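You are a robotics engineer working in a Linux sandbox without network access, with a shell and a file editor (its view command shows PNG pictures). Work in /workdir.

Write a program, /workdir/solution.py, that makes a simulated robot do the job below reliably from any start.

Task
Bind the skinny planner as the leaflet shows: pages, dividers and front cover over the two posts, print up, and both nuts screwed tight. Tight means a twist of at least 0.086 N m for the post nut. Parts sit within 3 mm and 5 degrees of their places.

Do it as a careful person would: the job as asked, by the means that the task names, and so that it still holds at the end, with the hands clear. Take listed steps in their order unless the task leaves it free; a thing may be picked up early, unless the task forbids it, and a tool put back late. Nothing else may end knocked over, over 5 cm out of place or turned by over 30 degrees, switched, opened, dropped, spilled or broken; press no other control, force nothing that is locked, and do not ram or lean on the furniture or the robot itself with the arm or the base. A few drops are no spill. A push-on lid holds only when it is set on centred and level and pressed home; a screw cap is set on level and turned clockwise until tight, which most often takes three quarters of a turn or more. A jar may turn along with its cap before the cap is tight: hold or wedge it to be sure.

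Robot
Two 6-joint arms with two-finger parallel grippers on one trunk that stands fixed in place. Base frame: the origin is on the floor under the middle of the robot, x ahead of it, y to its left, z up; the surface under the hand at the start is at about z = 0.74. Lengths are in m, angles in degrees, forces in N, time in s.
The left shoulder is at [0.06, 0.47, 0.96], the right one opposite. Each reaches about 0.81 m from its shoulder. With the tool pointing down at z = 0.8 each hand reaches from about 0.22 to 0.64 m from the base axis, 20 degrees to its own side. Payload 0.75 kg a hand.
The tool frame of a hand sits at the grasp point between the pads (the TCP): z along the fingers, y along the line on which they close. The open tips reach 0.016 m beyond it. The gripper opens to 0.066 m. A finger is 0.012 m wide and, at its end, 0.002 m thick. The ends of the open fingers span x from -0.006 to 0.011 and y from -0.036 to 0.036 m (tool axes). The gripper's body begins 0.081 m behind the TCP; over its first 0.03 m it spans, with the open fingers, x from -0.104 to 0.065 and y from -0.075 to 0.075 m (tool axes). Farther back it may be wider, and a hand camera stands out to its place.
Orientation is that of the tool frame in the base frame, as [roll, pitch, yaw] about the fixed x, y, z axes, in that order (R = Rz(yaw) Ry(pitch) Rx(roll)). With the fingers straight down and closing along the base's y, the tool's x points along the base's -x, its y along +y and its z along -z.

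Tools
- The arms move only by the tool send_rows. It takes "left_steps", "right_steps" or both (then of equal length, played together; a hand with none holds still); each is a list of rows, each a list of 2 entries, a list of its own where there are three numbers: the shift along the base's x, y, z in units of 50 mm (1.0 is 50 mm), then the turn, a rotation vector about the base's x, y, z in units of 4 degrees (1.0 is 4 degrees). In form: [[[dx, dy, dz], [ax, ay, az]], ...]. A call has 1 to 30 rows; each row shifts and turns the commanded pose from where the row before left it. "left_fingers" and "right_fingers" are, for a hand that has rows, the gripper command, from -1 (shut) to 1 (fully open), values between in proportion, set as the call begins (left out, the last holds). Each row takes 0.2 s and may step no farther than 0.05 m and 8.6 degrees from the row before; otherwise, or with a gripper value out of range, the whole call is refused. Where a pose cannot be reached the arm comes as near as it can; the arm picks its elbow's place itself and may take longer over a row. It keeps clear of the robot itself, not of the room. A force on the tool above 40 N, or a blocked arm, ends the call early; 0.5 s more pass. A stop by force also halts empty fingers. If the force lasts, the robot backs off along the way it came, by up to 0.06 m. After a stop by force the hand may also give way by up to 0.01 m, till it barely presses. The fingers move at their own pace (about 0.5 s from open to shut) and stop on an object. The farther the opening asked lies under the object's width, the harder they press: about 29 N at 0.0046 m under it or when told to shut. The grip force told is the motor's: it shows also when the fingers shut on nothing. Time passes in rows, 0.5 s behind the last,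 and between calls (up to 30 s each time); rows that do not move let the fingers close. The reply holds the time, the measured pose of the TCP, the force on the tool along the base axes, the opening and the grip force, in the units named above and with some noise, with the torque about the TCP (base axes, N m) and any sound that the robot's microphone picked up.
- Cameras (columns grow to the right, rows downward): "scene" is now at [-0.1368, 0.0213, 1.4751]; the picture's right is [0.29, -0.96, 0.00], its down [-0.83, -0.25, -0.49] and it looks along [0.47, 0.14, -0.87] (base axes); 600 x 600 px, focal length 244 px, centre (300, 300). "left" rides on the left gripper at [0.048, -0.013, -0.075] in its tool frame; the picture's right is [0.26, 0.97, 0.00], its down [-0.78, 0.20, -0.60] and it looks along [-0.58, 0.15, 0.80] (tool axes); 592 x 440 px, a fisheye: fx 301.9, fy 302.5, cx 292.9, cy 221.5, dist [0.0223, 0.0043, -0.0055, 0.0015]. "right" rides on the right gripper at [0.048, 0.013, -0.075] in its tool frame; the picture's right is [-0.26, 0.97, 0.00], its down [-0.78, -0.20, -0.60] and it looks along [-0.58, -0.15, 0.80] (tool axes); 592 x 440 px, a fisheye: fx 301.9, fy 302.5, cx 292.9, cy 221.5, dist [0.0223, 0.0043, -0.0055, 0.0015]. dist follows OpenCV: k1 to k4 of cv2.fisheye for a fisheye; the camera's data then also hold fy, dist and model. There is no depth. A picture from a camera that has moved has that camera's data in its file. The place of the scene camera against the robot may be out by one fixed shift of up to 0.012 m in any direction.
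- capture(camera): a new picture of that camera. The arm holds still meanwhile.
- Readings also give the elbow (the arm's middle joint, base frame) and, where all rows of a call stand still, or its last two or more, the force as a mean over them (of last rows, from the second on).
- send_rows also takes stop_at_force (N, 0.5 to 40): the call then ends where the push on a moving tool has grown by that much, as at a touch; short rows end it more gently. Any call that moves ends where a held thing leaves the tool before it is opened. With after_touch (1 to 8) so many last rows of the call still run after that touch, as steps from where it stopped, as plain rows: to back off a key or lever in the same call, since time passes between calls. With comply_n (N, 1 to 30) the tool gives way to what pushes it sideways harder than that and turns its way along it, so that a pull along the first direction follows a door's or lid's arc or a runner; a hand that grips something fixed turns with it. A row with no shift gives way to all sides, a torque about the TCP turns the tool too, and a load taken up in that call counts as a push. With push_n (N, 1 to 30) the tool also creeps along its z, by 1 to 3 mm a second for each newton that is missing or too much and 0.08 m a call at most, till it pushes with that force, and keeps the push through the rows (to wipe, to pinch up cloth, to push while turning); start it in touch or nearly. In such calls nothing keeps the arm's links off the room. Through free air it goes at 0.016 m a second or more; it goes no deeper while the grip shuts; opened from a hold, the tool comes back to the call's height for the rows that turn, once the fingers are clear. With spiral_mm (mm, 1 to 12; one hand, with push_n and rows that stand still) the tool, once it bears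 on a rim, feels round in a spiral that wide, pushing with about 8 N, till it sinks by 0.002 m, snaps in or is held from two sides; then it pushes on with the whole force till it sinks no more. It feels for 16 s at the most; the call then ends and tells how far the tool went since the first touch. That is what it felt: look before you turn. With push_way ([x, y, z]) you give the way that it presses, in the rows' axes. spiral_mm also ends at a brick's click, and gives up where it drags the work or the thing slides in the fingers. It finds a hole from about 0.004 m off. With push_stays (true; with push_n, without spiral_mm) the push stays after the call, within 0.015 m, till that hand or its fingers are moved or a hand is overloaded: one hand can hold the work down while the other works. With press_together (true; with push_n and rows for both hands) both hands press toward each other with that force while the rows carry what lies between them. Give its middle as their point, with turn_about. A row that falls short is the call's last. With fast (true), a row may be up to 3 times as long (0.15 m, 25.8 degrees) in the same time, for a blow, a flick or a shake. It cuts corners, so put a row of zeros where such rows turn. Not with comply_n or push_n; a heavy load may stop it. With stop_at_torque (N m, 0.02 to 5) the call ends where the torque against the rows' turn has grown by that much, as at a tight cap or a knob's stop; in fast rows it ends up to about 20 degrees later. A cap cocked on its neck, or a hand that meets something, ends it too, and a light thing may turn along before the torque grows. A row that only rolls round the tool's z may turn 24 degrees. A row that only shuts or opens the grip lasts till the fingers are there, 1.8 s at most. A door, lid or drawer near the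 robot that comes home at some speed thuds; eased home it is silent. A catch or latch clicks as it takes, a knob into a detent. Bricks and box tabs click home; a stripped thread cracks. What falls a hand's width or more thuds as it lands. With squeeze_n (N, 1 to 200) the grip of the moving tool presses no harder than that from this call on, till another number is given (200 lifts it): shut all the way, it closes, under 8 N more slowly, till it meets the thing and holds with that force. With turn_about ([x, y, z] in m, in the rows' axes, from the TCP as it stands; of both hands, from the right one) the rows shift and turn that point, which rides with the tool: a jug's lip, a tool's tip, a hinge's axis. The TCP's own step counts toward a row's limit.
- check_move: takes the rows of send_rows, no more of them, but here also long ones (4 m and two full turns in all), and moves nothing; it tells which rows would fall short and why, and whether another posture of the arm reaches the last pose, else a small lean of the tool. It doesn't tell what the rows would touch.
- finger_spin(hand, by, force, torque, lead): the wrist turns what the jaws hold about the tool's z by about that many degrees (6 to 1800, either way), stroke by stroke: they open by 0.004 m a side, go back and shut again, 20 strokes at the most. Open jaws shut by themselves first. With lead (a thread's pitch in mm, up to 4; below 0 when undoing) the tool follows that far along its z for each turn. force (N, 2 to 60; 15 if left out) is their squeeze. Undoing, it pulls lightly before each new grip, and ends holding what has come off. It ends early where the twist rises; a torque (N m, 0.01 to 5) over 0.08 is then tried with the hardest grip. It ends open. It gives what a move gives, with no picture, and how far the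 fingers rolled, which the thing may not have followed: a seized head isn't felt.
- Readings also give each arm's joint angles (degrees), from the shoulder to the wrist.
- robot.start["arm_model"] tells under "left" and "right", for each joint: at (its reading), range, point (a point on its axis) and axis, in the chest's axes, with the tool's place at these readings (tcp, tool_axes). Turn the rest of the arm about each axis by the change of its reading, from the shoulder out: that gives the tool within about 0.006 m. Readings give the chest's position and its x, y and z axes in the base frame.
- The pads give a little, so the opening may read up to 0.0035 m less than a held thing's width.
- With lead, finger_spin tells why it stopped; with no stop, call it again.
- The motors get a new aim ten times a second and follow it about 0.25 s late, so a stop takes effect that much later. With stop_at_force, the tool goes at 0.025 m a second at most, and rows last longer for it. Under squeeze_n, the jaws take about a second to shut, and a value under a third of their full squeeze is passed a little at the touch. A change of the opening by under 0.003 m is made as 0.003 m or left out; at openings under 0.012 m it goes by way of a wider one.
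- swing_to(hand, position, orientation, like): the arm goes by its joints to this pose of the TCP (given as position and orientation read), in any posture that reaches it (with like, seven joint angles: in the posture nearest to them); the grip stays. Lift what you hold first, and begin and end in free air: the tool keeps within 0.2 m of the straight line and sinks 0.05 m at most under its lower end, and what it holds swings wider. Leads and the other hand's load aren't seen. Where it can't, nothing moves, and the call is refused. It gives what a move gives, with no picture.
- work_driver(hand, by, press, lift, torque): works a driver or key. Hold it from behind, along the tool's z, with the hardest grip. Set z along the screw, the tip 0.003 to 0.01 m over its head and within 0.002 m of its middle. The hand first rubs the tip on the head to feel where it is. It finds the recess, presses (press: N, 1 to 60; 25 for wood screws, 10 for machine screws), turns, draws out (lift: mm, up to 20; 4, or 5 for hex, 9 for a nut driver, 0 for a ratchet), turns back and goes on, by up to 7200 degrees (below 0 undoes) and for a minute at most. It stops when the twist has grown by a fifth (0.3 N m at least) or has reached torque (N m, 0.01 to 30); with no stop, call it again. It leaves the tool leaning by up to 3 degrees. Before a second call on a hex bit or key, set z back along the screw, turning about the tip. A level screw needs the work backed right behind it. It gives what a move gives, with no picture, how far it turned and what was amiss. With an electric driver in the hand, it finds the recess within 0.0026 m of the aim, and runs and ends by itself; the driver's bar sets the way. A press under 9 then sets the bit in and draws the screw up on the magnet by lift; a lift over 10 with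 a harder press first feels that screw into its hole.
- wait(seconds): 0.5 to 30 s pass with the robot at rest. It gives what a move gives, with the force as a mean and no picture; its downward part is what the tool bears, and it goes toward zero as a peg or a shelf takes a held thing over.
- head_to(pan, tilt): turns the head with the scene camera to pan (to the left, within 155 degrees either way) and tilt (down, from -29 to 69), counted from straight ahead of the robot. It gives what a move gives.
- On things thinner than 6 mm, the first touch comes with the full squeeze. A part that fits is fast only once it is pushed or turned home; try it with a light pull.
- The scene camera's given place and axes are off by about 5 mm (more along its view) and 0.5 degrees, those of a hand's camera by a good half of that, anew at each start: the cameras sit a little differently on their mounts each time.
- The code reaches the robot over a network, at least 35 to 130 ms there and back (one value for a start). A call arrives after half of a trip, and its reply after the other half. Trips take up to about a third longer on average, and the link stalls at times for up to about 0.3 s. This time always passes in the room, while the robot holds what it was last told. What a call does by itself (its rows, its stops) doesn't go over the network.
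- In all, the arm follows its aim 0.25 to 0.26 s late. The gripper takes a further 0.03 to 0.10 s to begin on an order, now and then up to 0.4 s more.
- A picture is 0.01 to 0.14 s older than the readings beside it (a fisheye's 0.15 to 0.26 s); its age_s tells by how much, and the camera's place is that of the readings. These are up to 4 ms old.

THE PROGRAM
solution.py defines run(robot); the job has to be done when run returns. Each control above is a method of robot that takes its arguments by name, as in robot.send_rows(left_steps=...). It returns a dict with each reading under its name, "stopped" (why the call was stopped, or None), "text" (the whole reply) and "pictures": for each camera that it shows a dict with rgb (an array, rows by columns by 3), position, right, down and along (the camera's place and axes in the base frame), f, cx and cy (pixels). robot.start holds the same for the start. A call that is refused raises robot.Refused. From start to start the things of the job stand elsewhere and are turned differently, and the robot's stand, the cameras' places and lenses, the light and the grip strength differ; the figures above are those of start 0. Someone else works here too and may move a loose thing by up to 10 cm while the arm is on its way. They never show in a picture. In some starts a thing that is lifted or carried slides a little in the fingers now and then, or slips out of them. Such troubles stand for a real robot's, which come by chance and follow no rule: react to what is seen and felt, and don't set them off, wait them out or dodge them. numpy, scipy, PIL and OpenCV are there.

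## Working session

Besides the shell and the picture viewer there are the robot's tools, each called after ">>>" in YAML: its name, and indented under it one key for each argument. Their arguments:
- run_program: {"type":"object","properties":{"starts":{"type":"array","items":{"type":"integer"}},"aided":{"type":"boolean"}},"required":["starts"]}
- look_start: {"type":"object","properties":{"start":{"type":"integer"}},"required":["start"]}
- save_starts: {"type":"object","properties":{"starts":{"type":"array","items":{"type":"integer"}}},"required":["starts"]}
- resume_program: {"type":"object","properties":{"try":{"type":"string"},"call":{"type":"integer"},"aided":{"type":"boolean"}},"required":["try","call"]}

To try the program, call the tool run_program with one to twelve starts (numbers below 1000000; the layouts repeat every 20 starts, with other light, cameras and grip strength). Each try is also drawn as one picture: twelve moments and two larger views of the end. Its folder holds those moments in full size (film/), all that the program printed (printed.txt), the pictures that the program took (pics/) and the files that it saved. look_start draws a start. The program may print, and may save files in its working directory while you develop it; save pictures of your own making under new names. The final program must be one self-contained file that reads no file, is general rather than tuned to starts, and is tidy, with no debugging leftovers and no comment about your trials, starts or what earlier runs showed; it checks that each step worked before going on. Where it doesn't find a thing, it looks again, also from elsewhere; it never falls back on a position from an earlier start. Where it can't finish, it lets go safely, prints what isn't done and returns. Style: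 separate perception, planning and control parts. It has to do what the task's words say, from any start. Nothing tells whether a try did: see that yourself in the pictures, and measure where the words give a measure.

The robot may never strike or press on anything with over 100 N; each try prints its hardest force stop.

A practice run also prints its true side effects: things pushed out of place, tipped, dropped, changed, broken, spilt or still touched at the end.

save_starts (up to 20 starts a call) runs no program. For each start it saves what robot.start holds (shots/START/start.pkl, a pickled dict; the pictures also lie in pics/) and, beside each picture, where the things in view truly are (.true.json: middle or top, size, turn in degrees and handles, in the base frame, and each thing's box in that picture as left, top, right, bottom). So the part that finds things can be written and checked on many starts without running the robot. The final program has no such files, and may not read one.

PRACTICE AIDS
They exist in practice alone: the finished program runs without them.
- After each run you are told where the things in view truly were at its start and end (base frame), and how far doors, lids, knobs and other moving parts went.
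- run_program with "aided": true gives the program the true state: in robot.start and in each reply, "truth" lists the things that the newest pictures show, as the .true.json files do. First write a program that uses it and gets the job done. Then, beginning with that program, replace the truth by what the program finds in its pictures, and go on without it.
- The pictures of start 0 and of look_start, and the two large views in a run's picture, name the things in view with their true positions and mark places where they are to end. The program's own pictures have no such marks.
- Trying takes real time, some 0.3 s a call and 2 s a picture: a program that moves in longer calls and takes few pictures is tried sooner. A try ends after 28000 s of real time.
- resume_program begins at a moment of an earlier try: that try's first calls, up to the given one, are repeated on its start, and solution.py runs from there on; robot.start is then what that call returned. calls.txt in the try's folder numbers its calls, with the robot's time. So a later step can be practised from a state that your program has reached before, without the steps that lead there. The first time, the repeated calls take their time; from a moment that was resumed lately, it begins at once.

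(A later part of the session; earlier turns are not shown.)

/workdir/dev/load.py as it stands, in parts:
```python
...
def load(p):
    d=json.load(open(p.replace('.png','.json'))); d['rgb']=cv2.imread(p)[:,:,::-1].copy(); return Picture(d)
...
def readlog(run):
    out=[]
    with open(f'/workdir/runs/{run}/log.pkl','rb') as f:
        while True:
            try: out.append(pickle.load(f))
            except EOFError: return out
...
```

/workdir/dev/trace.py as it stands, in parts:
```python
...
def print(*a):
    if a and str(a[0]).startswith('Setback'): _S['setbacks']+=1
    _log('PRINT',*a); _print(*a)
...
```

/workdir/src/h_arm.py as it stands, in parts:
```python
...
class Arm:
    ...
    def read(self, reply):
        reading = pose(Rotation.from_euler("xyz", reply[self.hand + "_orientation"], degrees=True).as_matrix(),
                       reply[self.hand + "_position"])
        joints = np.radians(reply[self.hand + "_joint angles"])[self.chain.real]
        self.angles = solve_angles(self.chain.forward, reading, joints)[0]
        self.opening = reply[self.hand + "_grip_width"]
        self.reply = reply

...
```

```bash
cd /workdir && cat > dev/t_tz.py <<'EOF'
exec(open('/workdir/dev/load.py').read())
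for run in sys.argv[1:]:
    L=readlog(run); prev=None; print('==',run)
    for i,(n,k,r) in enumerate(L):
        if n=='send_rows' and isinstance(r,dict):
            if k.get('stop_at_torque')==.09:
                j=lambda r:r['left_joint angles'][6]
                note=[l for l in r['text'].split('\n') if not l.startswith(('left','right','chest','head','time','truth'))]
                print('%7.1f z%.1f preT %s j6 %6.1f -> %6.1f dt %.1f T %s F %s gf %.0f %s'%(prev['time'],prev['left_position'][2]*1e3,np.array(prev['left_wrist_torque']),j(prev),j(r),r['time']-prev['time'],np.array(r['left_wrist_torque']),np.array(r['left_wrist_force']),r['left_gripper_force'],' '.join(note)[:60]))
            prev=r
EOF
python dev/t_tz.py 018_start210 018_start219 018_start217 | cut -c1-190; python - <<'EOF'
exec(open('/workdir/dev/load.py').read())
L=readlog('018_start210')
print([r['text'] for n,k,r in L if isinstance(r,dict) and k.get('stop_at_torque') and r['stopped']][0][:700])
print([t for n,k,r in L if n=='capture' for t in r['truth'] if t['name']=='post nut'][-1])
EOF
```

```text
== 018_start210
  663.5 z787.5 preT [-0.24 -0.07 -0.05] j6  132.7 ->   43.3 dt 7.7 T [-0.19 -0.01  0.15] F [-2.8  4.9  7. ] gf 24 
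  676.4 z787.4 preT [-0.02 -0.1  -0.17] j6  132.9 ->   43.6 dt 8.6 T [-0.1  -0.01  0.15] F [-0.7 -0.3  3.3] gf 24 
  689.9 z787.7 preT [ 0.17  0.04 -0.04] j6  133.1 ->   43.5 dt 7.4 T [0.17 0.06 0.14] F [ 2.8 -5.9  6.8] gf 24 
  702.0 z787.9 preT [-0.07  0.04 -0.03] j6  133.1 ->   53.5 dt 7.8 T [ 0.12  0.13 -0.1 ] F [ 0.4 -2.   1.2] gf 24 stopped in row 17 (left hand): the torque grew by the amount
  714.9 z788.9 preT [ 0.21  0.   -0.05] j6  134.5 ->   43.1 dt 7.4 T [ 0.03 -0.1   0.09] F [ 0.1 -2.2  4.9] gf 24 
  727.1 z787.4 preT [ 0.01  0.03 -0.06] j6  134.3 ->   60.1 dt 5.7 T [ 0.14  0.11 -0.17] F [ 2.3 -2.2  1. ] gf 24 stopped in row 16 (left hand): the torque grew by the amount
  738.3 z788.8 preT [ 0.16 -0.05  0.05] j6  134.8 ->   50.2 dt 7.3 T [ 0.14  0.08 -0.15] F [ 2.2 -3.2  0.9] gf 24 stopped in row 18 (left hand): the torque grew by the amount
  750.0 z788.9 preT [ 0.22  0.13 -0.11] j6  134.8 ->   69.6 dt 6.4 T [ 0.08  0.17 -0.12] F [ 1.  -1.9  0. ] gf 24 stopped in row 14 (left hand): the torque grew by the amount
  775.3 z783.5 preT [0.01 0.   0.07] j6  132.9 ->   41.7 dt 8.6 T [-0.03 -0.06  0.18] F [-1.5  3.1  8.2] gf 24 
  788.8 z787.1 preT [ 0.11  0.17 -0.09] j6  132.4 ->   52.2 dt 6.8 T [ 0.13  0.24 -0.16] F [ 1.  -2.   0.4] gf 24 stopped in row 18 (left hand): the torque grew by the amount
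  800.2 z789.3 preT [ 0.18  0.11 -0.09] j6  134.5 ->   69.3 dt 5.6 T [ 0.1   0.15 -0.1 ] F [ 1.8 -1.2  0.5] gf 24 stopped in row 14 (left hand): the torque grew by the amount
  810.6 z788.6 preT [ 0.18  0.08 -0.13] j6  134.1 ->   67.6 dt 5.7 T [ 0.07  0.19 -0.1 ] F [ 0.9 -2.4 -0.6] gf 24 stopped in row 14 (left hand): the torque grew by the amount
  821.1 z788.7 preT [-0.02  0.02 -0.18] j6  134.2 ->   49.5 dt 8.2 T [ 0.09  0.11 -0.08] F [ 0.8 -3.3  0.1] gf 24 stopped in row 19 (left hand): the torque grew by the amount
  951.1 z789.2 preT [ 0.11  0.15 -0.08] j6  132.8 ->  114.8 dt 2.5 T [-0.02  0.11 -0.04] F [ 0.7 -2.1  0.7] gf 19 stopped in row 4 (left hand): the held thing left the tool; 
 1002.0 z786.6 preT [0.12 0.07 0.07] j6  132.8 ->   41.6 dt 7.8 T [0.05 0.02 0.15] F [ 0.5 -0.2  7.6] gf 23 
 1014.6 z784.0 preT [ 0.18 -0.07  0.06] j6  132.6 ->   41.9 dt 8.0 T [-0.1  -0.02  0.01] F [ 0.9 -1.   0.3] gf 24 stopped in row 20 (left hand): the torque grew by the amount
 1027.6 z788.7 preT [ 0.19  0.06 -0.19] j6  133.9 ->   58.2 dt 5.5 T [-0.01  0.05 -0.11] F [0.1 0.3 1. ] gf 24 stopped in row 17 (left hand): the torque grew by the amount
 1037.9 z789.3 preT [-0.01 -0.02 -0.15] j6  134.3 ->  121.5 dt 1.8 T [-0.01  0.06 -0.16] F [ 2.  -2.1  0.7] gf 24 stopped in row 4 (left hand): the torque grew by the amount 
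== 018_start219
 1045.3 z786.5 preT [-0.05 -0.14 -0.03] j6  133.0 ->   43.6 dt 8.6 T [-0.1   0.03  0.18] F [-1.1  1.7  5.3] gf 33 
 1058.5 z787.1 preT [ 0.17 -0.05 -0.02] j6  133.0 ->   43.4 dt 8.7 T [0.14 0.17 0.16] F [ 0.7 -2.3  5.6] gf 33 
 1071.8 z786.9 preT [ 0.09 -0.08  0.08] j6  133.0 ->   43.2 dt 7.8 T [ 0.15 -0.11  0.22] F [-1.4  2.   6.3] gf 33 
 1084.4 z787.1 preT [-0.13 -0.14 -0.03] j6  132.8 ->  105.4 dt 3.0 T [ 0.19  0.02 -0.2 ] F [-0.1 -1.   2.2] gf 33 stopped in row 7 (left hand): the torque grew by the amount 
 1092.2 z787.2 preT [-0.15 -0.13 -0.07] j6  134.2 ->   76.7 dt 5.0 T [ 0.3   0.33 -0.12] F [ 4.1 -4.2  2.5] gf 33 stopped in row 12 (left hand): the torque grew by the amount
 1102.0 z788.2 preT [-0.04 -0.16  0.01] j6  135.1 ->   69.7 dt 5.8 T [ 0.33  0.18 -0.17] F [ 3.7 -4.9  1.4] gf 33 stopped in row 14 (left hand): the torque grew by the amount
 1112.4 z789.0 preT [ 0.03 -0.22 -0.02] j6  135.1 ->   71.4 dt 5.7 T [ 0.35  0.31 -0.14] F [ 4.3 -5.   2.6] gf 33 stopped in row 14 (left hand): the torque grew by the amount
 1122.7 z789.0 preT [-0.08  0.   -0.06] j6  135.2 ->   96.0 dt 3.6 T [ 0.11  0.04 -0.15] F [ 1.3 -1.4  1. ] gf 26 stopped in row 8 (left hand): the held thing left the tool; 
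 1362.4 z784.9 preT [-0.19 -0.07 -0.03] j6  132.9 ->   41.5 dt 7.4 T [ 0.18 -0.06  0.1 ] F [ 0.1 -1.   7.4] gf 33 
 1374.8 z785.3 preT [-0.18 -0.26  0.09] j6  132.5 ->   41.3 dt 7.4 T [ 0.15 -0.08  0.16] F [-1.5  2.2  2.5] gf 33 
 1387.2 z786.3 preT [-0.05 -0.16 -0.08] j6  132.3 ->   41.3 dt 7.9 T [-0.03 -0.09  0.11] F [-5.5  6.5  3.5] gf 33 
 1399.8 z787.1 preT [-0.04  0.01 -0.1 ] j6  132.4 ->   41.4 dt 8.7 T [-0.17 -0.02  0.21] F [-3.2  3.2  1.8] gf 33 
== 018_start217
  762.0 z786.1 preT [-0.05 -0.1  -0.05] j6  132.6 ->   42.6 dt 7.0 T [ 0.29 -0.01  0.11] F [ 1.6 -1.   5.1] gf 33 
  773.8 z786.1 preT [-0.12 -0.21 -0.04] j6  132.7 ->   42.7 dt 5.3 T [ 0.09 -0.05  0.12] F [-0.6  0.4  3.4] gf 33 
  784.1 z786.0 preT [ 0.14  0.25 -0.03] j6  133.0 ->   42.8 dt 9.0 T [-0.03 -0.11  0.12] F [-1.7  2.   3.8] gf 33 
  797.9 z786.2 preT [0.25 0.02 0.03] j6  132.8 ->  109.1 dt 3.0 T [ 0.13  0.04 -0.22] F [ 0.2 -1.   0.1] gf 33 stopped in row 6 (left hand): the torque grew by the amount 
  805.1 z786.6 preT [ 0.13  0.12 -0.02] j6  134.1 ->   47.6 dt 7.1 T [ 0.11  0.01 -0.17] F [ 0.8 -2.3  0. ] gf 33 stopped in row 18 (left hand): the torque grew by the amount
  816.8 z789.2 preT [-0.13  0.07 -0.04] j6  135.0 ->   75.8 dt 4.8 T [ 0.11  0.07 -0.08] F [ 1.5 -1.6 -0.4] gf 26 stopped in row 12 (left hand): the held thing left the tool;
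  905.2 z783.2 preT [-0.23 -0.02  0.17] j6  132.8 ->   41.0 dt 5.4 T [ 0.28 -0.05  0.12] F [-1.8  1.9  8.7] gf 33 
  915.4 z785.7 preT [-0.04  0.02  0.05] j6  132.6 ->   65.8 dt 6.4 T [ 0.09  0.04 -0.04] F [ 0.6 -1.6 -0.1] gf 24 stopped in row 14 (left hand): the held thing left the tool;
 1103.5 z784.2 preT [0.09 0.18 0.06] j6  132.7 ->   40.7 dt 8.2 T [ 0.29 -0.02  0.09] F [ 1.6 -3.3  7.8] gf 33 
 1116.5 z785.5 preT [0.11 0.21 0.03] j6  132.5 ->   81.0 dt 5.4 T [ 0.16  0.1  -0.13] F [ 1.9 -2.1  0.2] gf 33 stopped in row 11 (left hand): the torque grew by the amount
 1126.3 z788.4 preT [ 0.19  0.22 -0.09] j6  134.4 ->   85.5 dt 4.8 T [0.13 0.03 0.  ] F [ 1.3 -2.3 -0.7] gf 24 stopped in row 10 (left hand): the held thing left the tool;
 1176.2 z785.1 preT [0.13 0.1  0.15] j6  132.7 ->   41.3 dt 7.3 T [0.28 0.18 0.32] F [-0.3 -1.   9.6] gf 33 
 1188.3 z784.3 preT [-0.18 -0.31  0.  ] j6  132.7 ->   41.0 dt 8.6 T [ 0.14 -0.07  0.17] F [-3.   3.2  2.7] gf 34 
 1201.7 z786.1 preT [ 0.05  0.25 -0.05] j6  132.3 ->   66.4 dt 5.6 T [ 0.13  0.14 -0.09] F [ 0.8 -1.7  0.4] gf 33 stopped in row 14 (left hand): the torque grew by the amount
 1211.7 z788.5 preT [ 0.18  0.16 -0.08] j6  134.3 ->   92.6 dt 3.5 T [ 0.08  0.08 -0.05] F [ 0.7 -1.2  0.3] gf 26 stopped in row 9 (left hand): the held thing left the tool; 
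 1265.2 z784.3 preT [-0.05  0.    0.03] j6  132.8 ->   57.4 dt 6.2 T [ 0.14  0.15 -0.12] F [ 0.9 -0.8  0.3] gf 33 stopped in row 16 (left hand): the torque grew by the amount
 1276.0 z787.8 preT [ 0.18  0.23 -0.15] j6  134.5 ->   43.2 dt 8.2 T [ 0.02 -0.16  0.16] F [-4.3  5.2  6.6] gf 33 
 1288.6 z787.7 preT [0.2  0.23 0.01] j6  134.5 ->   94.2 dt 3.8 T [ 0.08  0.03 -0.12] F [ 1.4 -1.   2.1] gf 24 stopped in row 9 (left hand): the held thing left the tool; 
time: 709.8
left_position: [0.2729, 0.0138, 0.7867]
left_orientation: [178.7, -0.5, 168.3]
left_wrist_force: [0.4, -2.0, 1.2]
left_wrist_torque: [0.12, 0.13, -0.1]
left_grip_width: 0.0113
left_gripper_force: 23.8
left_joint angles: [65.1, 43.3, 0.0, 77.0, -0.3, 61.1, 53.5]
left_elbow: [0.1651, 0.244, 1.1381]
right_position: [0.2583, -0.4035, 0.9781]
right_orientation: [-179.3, -2.4, 178.5]
right_wrist_force: [-0.3, -0.3, -0.8]
right_wrist_torque: [-0.02, -0.05, 0.01]
right_grip_width: 0.0659
right_gripper_force: 0.1
right_joint angles: [18.4, -24.7, 0.0, 130.1, 0.2, 77.2, 19.7]
right_elbow: [-0.007, -0.492, 1.257]
left joints allow a turn about the tool's z of: [220.0, -120.0]
chest position
{'name': 'post nut', 'centre': [0.306, -0.217, 0.751], 'size': [0.015, 0.015, 0.01], 'yaw': 97.0, 'tilt': 0, 'foot_top_z': [0.746, 0.756]}
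```

```bash
cd /workdir && wc -l src/* && cat src/j_task.py
```

```text
  116 src/a_head.py
  172 src/b_edges.py
  127 src/c_fit.py
   96 src/d_find.py
  183 src/e_sight.py
  172 src/f_model.py
  275 src/g_plan.py
  183 src/h_arm.py
  148 src/i_find.py
  411 src/j_task.py
 1883 total
# ======================================================================================
# Control: the job
# ======================================================================================

@dataclass
class Load:
    """A part in the hand, with the tool's pose in its frame and the place that it came from."""
    part: Part
    grip: np.ndarray
    origin: np.ndarray


class Binder(Crew):
    """Does the job step by step. Each step checks its result and raises Setback if it's amiss."""
    ATTEMPTS = 8
    SHEET_SQUEEZE, FULL_SQUEEZE = 15, 200
    SNUG, TIGHT = 0.06, 0.09
    PLANNER_VIEWS = [shift(-25 * MM, -85 * MM), shift(-10 * MM, 70 * MM)]

    def __init__(self, robot):
        super().__init__(robot)
        self.builder = None
        self.load = None
        self.home = None
        self.is_planner_lost = False
        self.wedges = {}
        self.nuts_set, self.nuts_tight = set(), set()

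    # ---- Taking and putting down

    def choose_leg(self, part, place, goal):
        arms = [arm for arm in self.arms if arm.model.landmarks]
        for leg in plan_route(self.bench, self.builder, arms, part, place, goal):
            start, end = (spot @ grip_at(part, leg.hold, full_depth(part)) for spot in (leg.start, leg.end))
            if self.use(leg.arm).accepts(lifted(start), start, lifted(start), lifted(end), end):
                return leg
        return None

    def approach(self, part, goal):
        """Brings a hand above the part, ready for the next leg of its way; gives that leg and the picture."""
        for place in self.whereabouts(part):
            for is_measured in (False, True, True, True):
                leg = self.choose_leg(part, place, goal)
                if leg is None:
                    place = None if is_measured else self.inspect(part, place)
                else:
                    leg.arm.travel(leg.start @ grip_at(part, leg.hold, full_depth(part)))
                    picture = leg.arm.look()
                    place = self.measure(picture, part, leg.start)
                    if place is not None and is_near(place, leg.start, 10 * MM, 5 * DEG):
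                        leg.start = place
                        return leg, picture
                if place is None:
                    break
        raise Setback(f"the {part.name} can't be found or reached")

    def pick(self, part, leg):
        """Takes the part. Where the ground leaves little room, the fingertips come down on it."""
        arm, place = self.arm, leg.start
        depth = free_depth(self.bench, part, place, leg.hold)
        grip, deeper = (grip_at(part, leg.hold, depth + more) for more in (0, 2 * MM))
        touches = depth < 4 * MM and self.bench.bears(place @ deeper, opening_for(part))
        grip = deeper if touches else grip
        goal = place @ grip
        self.load = Load(part, grip, place)
        arm.grip(opening_for(part))
        arm.move(place @ shift(z=14 * MM) @ grip, pace=8 * MM)
        if part is NUT or (depth < 4 * MM and not touches):
            arm.settle(arm.angles_for(goal), lambda: is_near(arm.tool, goal, 1.3 * MM))
        else:
            arm.move(goal, pace=3 * MM, rest=1, trust=0.0)
        if not is_near(arm.tool, goal, 5 * MM):
            raise Setback(f"the fingers didn't get down round the {part.name}")
        grip[[0, 2], 3] = (inverse(place) @ arm.tool)[[0, 2], 3]
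        arm.grip(0, squeeze_n=self.FULL_SQUEEZE if part is NUT else self.SHEET_SQUEEZE)
        if not arm.holds(part):
            raise Setback(f"the fingers didn't close on the {part.name}")
        arm.rise()

    def look_with_load(self):
        """Measures how the load sits in the fingers, and gives the picture with the load masked."""
        arm, load = self.arm, self.load
        picture = arm.look()
        fit = sight_held(picture, load.part, arm.tool @ inverse(load.grip)) if arm.holds(load.part) else None
        if fit is None:
            raise Setback(f"the {load.part.name} isn't in the fingers as it was taken")
        load.grip = inverse(fit.place) @ arm.tool
        hide_part(picture, load.part, fit.place)
        return picture

    def let_go(self):
        self.arm.grip(self.arm.opening + 20 * MM)
        self.load = None
        self.arm.rise()
        self.arm.grip(FULL_OPENING)

    def lower_and_let_go(self, place, gap):
        """Lets the load go `gap` above its place, or higher where the fingertips need the room."""
        part, goal = self.load.part, place @ self.load.grip
        rise = max(gap, 0.5 * MM - self.bench.headroom(goal, part))
        self.arm.move(shift(z=rise) @ goal, pace=3 * MM, rest=2, trust=0.0)
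        self.bench.places[part].insert(0, place)
        self.let_go()

    def put_down(self, place):
        self.arm.move(shift(z=14 * MM) @ place @ self.load.grip, pace=8 * MM)
        self.lower_and_let_go(place, 1 * MM)

    def fetch(self, part, goal):
        """Gets the part into the builder's hand, by way of a relay where it's out of that arm's reach.

        Tells whether it did; it doesn't for a sheet that turns out to be on the posts already.
        """
        for _ in range(4):
            leg, picture = self.approach(part, goal)
            if part is not NUT and self.note_if_bound(picture, part, leg.start):
                return False
            self.pick(part, leg)
            if leg.is_last:
                return True
            self.arm.travel(leg.end @ self.load.grip)
            self.look_with_load()
            self.put_down(leg.end)
        raise Setback(f"the {part.name} doesn't get nearer to the planner")

    def recover(self):
        """Frees the hand: a part that it still holds goes back, a lost one is expected under it."""
        arm, load, bench = self.arm, self.load, self.bench
        if load is not None:
            below = bench.landing(load.part, arm.tool @ inverse(load.grip))
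            if arm.holds(load.part):
                spots = [bench.resting_pose(load.part, load.origin), *bench.relay_spots(load.part)]
                spots = (spot for spot in spots if spot is not None and strain(arm.model, spot @ load.grip) < np.inf)
                spot = next(spots, below)
                arm.travel(spot @ load.grip)
                return self.put_down(spot)
            self.lost_at[load.part] = below
        if arm is not None and (load is not None or arm.opening < FULL_OPENING - 3 * MM):
            self.let_go()

    # ---- The planner

    def sight_planner(self, picture):
        """Measures the planner anew, and tells whether the picture shows it about where it was."""
        bench, known = self.bench, self.bench.planner
        fit = sight_level_sheet(picture, bench.top, known)
        if fit is None or fit.support < SURE:
            moved = sight_sheet(picture, bench.top, known)
            if moved is not None and moved.support > SURE and tilt_of(moved.place) < 3 * DEG:
                fit = fit if is_near(moved.place @ ENDS[1], known, 8 * MM, 8 * DEG) else moved
        self.is_planner_lost = fit is None
        if fit is not None:
            bench.planner = levelled(self.learn_from(picture, fit, bench.stack_z))
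        return fit is not None and is_near(bench.planner, known, 12 * MM, 6 * DEG)

    def find_planner_if_lost(self):
        if self.is_planner_lost:
            self.is_planner_lost = False
            self.bench.planner = self.find(self.bench.top)

    def post_frame(self, picture, posts):
        """The planner's frame at the height of the posts' ends, with these posts where the picture shows them."""
        frame = shift(z=POST_TOP_Z - self.bench.stack_z) @ self.bench.planner
        fit = sight_posts(picture, frame, posts)
        return levelled(fit.place) if fit.support > 0.5 else frame

    def choose_slide(self, goals):
        arm = self.use(self.builder)
        for slide in plan_slides(self.bench, arm.model, goals)[:12]:
            tools = [place @ slide.grip for place in slide.way]
            if arm.accepts(lifted(tools[0]), *tools):
                return slide
        raise Setback("there's no way to slide the planner")

    def slide_planner(self, goals):
        """Takes the planner by its sides and slides it to the best of the goals; gives that goal."""
        arm, bench = self.use(self.builder), self.bench
        for _ in range(3):
            slide = self.choose_slide(goals)
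            arm.travel(bench.planner @ slide.grip)
            if self.sight_planner(arm.look()):
                break
        else:
            raise Setback("the planner isn't where it was")
        arm.move(shift(z=14 * MM) @ bench.planner @ slide.grip, pace=8 * MM)
        arm.move(bench.planner @ slide.grip, pace=3 * MM, rest=1, trust=0.0)
        arm.grip(0, squeeze_n=self.SHEET_SQUEEZE)
        if not arm.holds(bench.top):
            raise Setback("the fingers didn't close on the planner")
        try:
            for place, pace in zip(slide.way[1:], (10 * MM, 10 * MM, 5 * MM)):
                arm.move(at_height(place, bench.stack_z) @ slide.grip, pace=pace, rest=2, trust=0.5)
        finally:
            bench.planner = levelled(arm.tool @ inverse(slide.grip), bench.stack_z)
        self.let_go()
        if not self.sight_planner(arm.look()) or not is_near(bench.planner, slide.way[-1], 10 * MM, 6 * DEG):
            raise Setback("the planner didn't get to where it was slid")
        return slide.way[-1]

    # ---- The sheets

    def note_if_bound(self, picture, part, place):
        """Tells whether the sheet lies flat on the others with both posts in its holes, and notes it."""
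        seat = at_height(self.bench.planner, self.bench.stack_z + part.thickness)
        if not is_near(place, seat, 20 * MM, 20 * DEG) or abs((place - seat)[2, 3]) > 2 * MM or tilt_of(place) > 2 * DEG:
            return False
        if sight_posts(picture, levelled(place, (POST_TOP_Z + (place - seat)[2, 3])), POSTS).support < 0.3:
            return False
        self.bench.bind(part, place)
        return True

    def thread_sheet(self):
        """Brings the held sheet's holes over the posts and lets it down onto the planner."""
        arm, load, bench = self.arm, self.load, self.bench
        holes, blind_looks = POSTS - [0, 0, load.part.thickness], 0
        for _ in range(5):
            tool = at_height(bench.planner, POST_TOP_Z + load.part.thickness) @ load.grip
            views = [tool @ view for view in self.PLANNER_VIEWS if strain(arm.model, tool @ view) < np.inf] or [tool]
            arm.travel(views[blind_looks % len(views)])
            picture = self.look_with_load()
            if not self.sight_planner(picture):
                blind_looks += self.is_planner_lost
                continue
            frame = self.post_frame(picture, POSTS)
            above = frame @ shift(z=load.part.thickness)
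            arm.set_on(above @ load.grip, carry(inverse(load.grip), holes))
            self.look_with_load()
            if carry(arm.tool @ inverse(load.grip), holes)[:, 2].max() < frame[2, 3] - 2.5 * MM:
                seat = at_height(above, bench.planner[2, 3] + load.part.thickness)
                return self.lower_and_let_go(seat, 2.5 * MM)
        raise Setback(f"the {load.part.name} didn't go onto the posts")

    def bind_sheet(self, part):
        bench = self.bench
        self.find_planner_if_lost()
        if not self.fetch(part, at_height(bench.planner, POST_TOP_Z + part.thickness)):
            return
        self.thread_sheet()
        picture = self.arm.look()
        place = self.measure(picture, part, bench.places[part][0])
        if place is None or not self.note_if_bound(picture, part, place):
            raise Setback(f"the {part.name} doesn't lie flat on the planner")

    # ---- The nuts

    def is_wedged(self, post):
        return post in self.wedges and is_near(self.bench.planner, self.wedges[post], 15 * MM, 10 * DEG)

    def wedge_planner(self, post):
        """Slides the planner to a tray that keeps it from turning along with this post's nut."""
        bench, model = self.bench, self.builder.model
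        self.home = bench.planner if self.home is None else self.home
        goal = self.choose_slide(wedges(bench, model, post, bench.trays)).way[-1]
        tray = self.sight_tray(self.builder, min(bench.trays, key=lambda tray: apart(tray, goal)))
        self.wedges = {post: self.slide_planner(wedges(bench, model, post, [tray]))}

    def set_nut(self, post):
        """Sets the held nut on a post; gives the tool's pose with the nut at the thread's start."""
        arm, load, bench = self.arm, self.load, self.bench
        for attempt in range(5):
            goal = nut_goal(arm.model, bench.posts()[post]) @ load.grip
            arm.travel(self.view_of_post(post, goal, attempt))
            picture = self.look_with_load()
            if not self.sight_planner(picture):
                continue
            if not self.is_wedged(post):
                raise Setback("the planner has left its place by the tray")
            end = self.post_frame(picture, POSTS[[post]]) @ shift(*POSTS[post])
            goal = at_height(nut_goal(arm.model, end), end[2, 3] + NUT.thickness) @ load.grip
            arm.set_on(goal, carry(inverse(load.grip), [[0, 0, -NUT.thickness]]))
            if (arm.tool - goal)[2, 3] < -1.8 * MM:
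                self.load = None
                self.nuts_set.add(post)
                return pose(goal[:3, :3], [*arm.tool[:2, 3], goal[2, 3] - 4 * MM])
        raise Setback("the nut didn't go onto its post")

    def view_of_post(self, post, tool, attempt):
        """A pose above the tool's from which the camera sees a post and most of the planner."""
        centre = self.bench.planner[:2, 3] * 0.4 + self.bench.posts()[post][:2, 3] * 0.6
        above = pose(tool[:3, :3], [*centre, TRAVEL_Z + (10 + 15 * (attempt % 2)) * MM])
        return above @ shift(x=-25 * MM)

    def nut_on(self, post):
        """Looks at a post; gives the pose of the nut on it, or None."""
        arm, bench = self.use(self.builder), self.bench
        for attempt in range(3):
            arm.travel(self.view_of_post(post, nut_goal(arm.model, bench.posts()[post]) @ DOWN, attempt))
            picture = arm.look()
            if self.sight_planner(picture):
                goal = nut_goal(arm.model, bench.posts()[post])
                return sight_nut_on_post(picture, at_height(goal, bench.planner[2, 3] + NUT.thickness))
        raise Setback("the planner isn't where it was")

    def reach_for_nut(self, place):
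        """Brings the open fingers round a nut that is on its post; gives the tool's pose."""
        arm, tool = self.arm, place @ grip_at(NUT, np.eye(4), 6 * MM)
        arm.grip(opening_for(NUT))
        arm.move(lifted(tool), shift(z=14 * MM) @ tool, pace=8 * MM)
        arm.settle(arm.angles_for(tool), lambda: is_near(arm.tool, tool, 1.3 * MM))
        return tool

    def take_hold_of_nut(self, angles, force):
        """Closes the fingers on the nut and presses it down with about that force."""
        arm = self.arm
        aim = angles + arm.bias
        arm.send([aim] * 2 + [aim + arm.pressing(force)] * 3, **arm.fingers(0), squeeze_n=self.FULL_SQUEEZE)
        if not arm.holds(NUT):
            raise Setback("the fingers didn't close on the nut on its post")

    def turn_nut(self, by, step, torque):
        """Turns clockwise till the twist has grown by `torque`; gives the angle and whether it has."""
        arm = self.arm
        start, count = arm.angles[5], int(np.ceil(by / step))
        aims = [arm.aim - Arm.WRIST * by * min(row / count, 1) for row in range(1, count + 3)]
        if not arm.send(aims, stop_at_torque=torque) and "torque" not in str(arm.reply["stopped"]):
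            raise Setback(f"the turning of the nut was cut short ({arm.reply['stopped']})")
        return start - arm.angles[5], bool(arm.reply["stopped"])

    def wind_back(self, held, angles):
        """Eases off the nut at the angles `held`, opens, and turns the wrist back to `angles`."""
        arm = self.arm
        ahead = Arm.WRIST * (arm.angles - angles)
        arm.send([held + arm.bias + Arm.WRIST * (arm.angles - held)])
        shares = np.linspace(1, 0, int(abs(ahead[5]) / (22.5 * DEG)) + 3)
        arm.send([arm.aim] + [angles + arm.bias + share * ahead for share in shares], **arm.fingers(25 * MM))
        arm.bias += 0.3 * (angles - arm.angles) * (1 - Arm.WRIST)

    def screw_down(self, tool, turns):
        """Turns the nut stroke by stroke, slowly near the end of its turns, till it twice bears the full twist."""
        arm = self.arm
        angles = arm.angles_for(tool)
        regrip = arm.angles_for(at_height(tool, self.bench.stack_z + 4 * MM + TIP_DEPTH))
        left, press, stopped, stops = turns * 2 * np.pi, 10, False, 0
        while left > -2 * np.pi and stops < 6:
            self.take_hold_of_nut(angles, press)
            is_quick = left > 370 * DEG and not stopped
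            stroke = (270 * DEG, 22.5 * DEG, self.SNUG) if is_quick else (90 * DEG, 5 * DEG, self.TIGHT)
            was_stopped, (turned, stopped) = stopped, self.turn_nut(*stroke)
            self.wind_back(angles, regrip)
            if was_stopped and stopped and turned < 35 * DEG:
                return True
            angles, press, left, stops = regrip, 6, left - turned, stops + stopped
        return False

    def fit_nut(self, post):
        bench = self.bench
        self.find_planner_if_lost()
        place = self.nut_on(post) if post in self.nuts_set else None
        if not self.is_wedged(post):
            self.wedge_planner(post)
            place = None if place is None else self.nut_on(post)
        if place is None:
            self.fetch(NUT, nut_goal(self.builder.model, bench.posts()[post]))
            is_tight = self.screw_down(self.set_nut(post), THREAD_TURNS)
        else:
            is_tight = self.screw_down(self.reach_for_nut(place), self.gap_under(place) / THREAD_PITCH)
        self.let_go()
        place = self.nut_on(post)
        if not is_tight or place is None or self.gap_under(place) > 2.5 * MM:
            raise Setback("the nut doesn't sit tight on its post")
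        self.nuts_tight.add(post)

    def gap_under(self, nut):
        return max(0, nut[2, 3] - NUT.thickness - self.bench.planner[2, 3])

    # ---- The whole job

    def meet_planner(self):
        """Finds the back cover. The arm next to it will build the planner."""
        self.bench.planner = self.calibrate(BACK_COVER)
        self.builder = self.arm

    def meet_sheet(self, part):
        """Finds a sheet that hasn't been seen yet, and what lies round it."""
        if not self.bench.places[part]:
            self.bench.places[part] = [self.calibrate(part)]
            self.survey(self.bench.places[part][0])

    def slide_home(self):
        self.find_planner_if_lost()
        self.slide_planner([(0, self.home)])

    def persist(self, attempts, step, *arguments):
        """Tries a step till it works, and tells whether it did."""
        for _ in range(attempts):
            try:
                self.recover()
                step(*arguments)
                return True
            except (Setback, self.robot.Refused) as setback:
                print(f"Setback: {setback}.")
        return False

    def work(self):
        steps = [(self.meet_planner,)]
        steps += [(step, part) for step in (self.meet_sheet, self.bind_sheet) for part in LEAFLET_ORDER]
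        steps += [(self.fit_nut, post) for post in range(len(POSTS))]
        if all(self.persist(self.ATTEMPTS, *step) for step in steps):
            self.persist(2, self.slide_home)
        self.persist(self.ATTEMPTS, self.park)

    def undone(self):
        sheets = [f"the {part.name} not bound" for part in LEAFLET_ORDER if part not in self.bench.bound]
        return sheets + [f"nut {post + 1} not tight" for post in range(len(POSTS)) if post not in self.nuts_tight]


def run(robot):
    binder = Binder(robot)
    binder.work()
    undone = binder.undone()
    print("Not done: " + ", ".join(undone) + "." if undone else "The planner is bound and both nuts are tight.")
```

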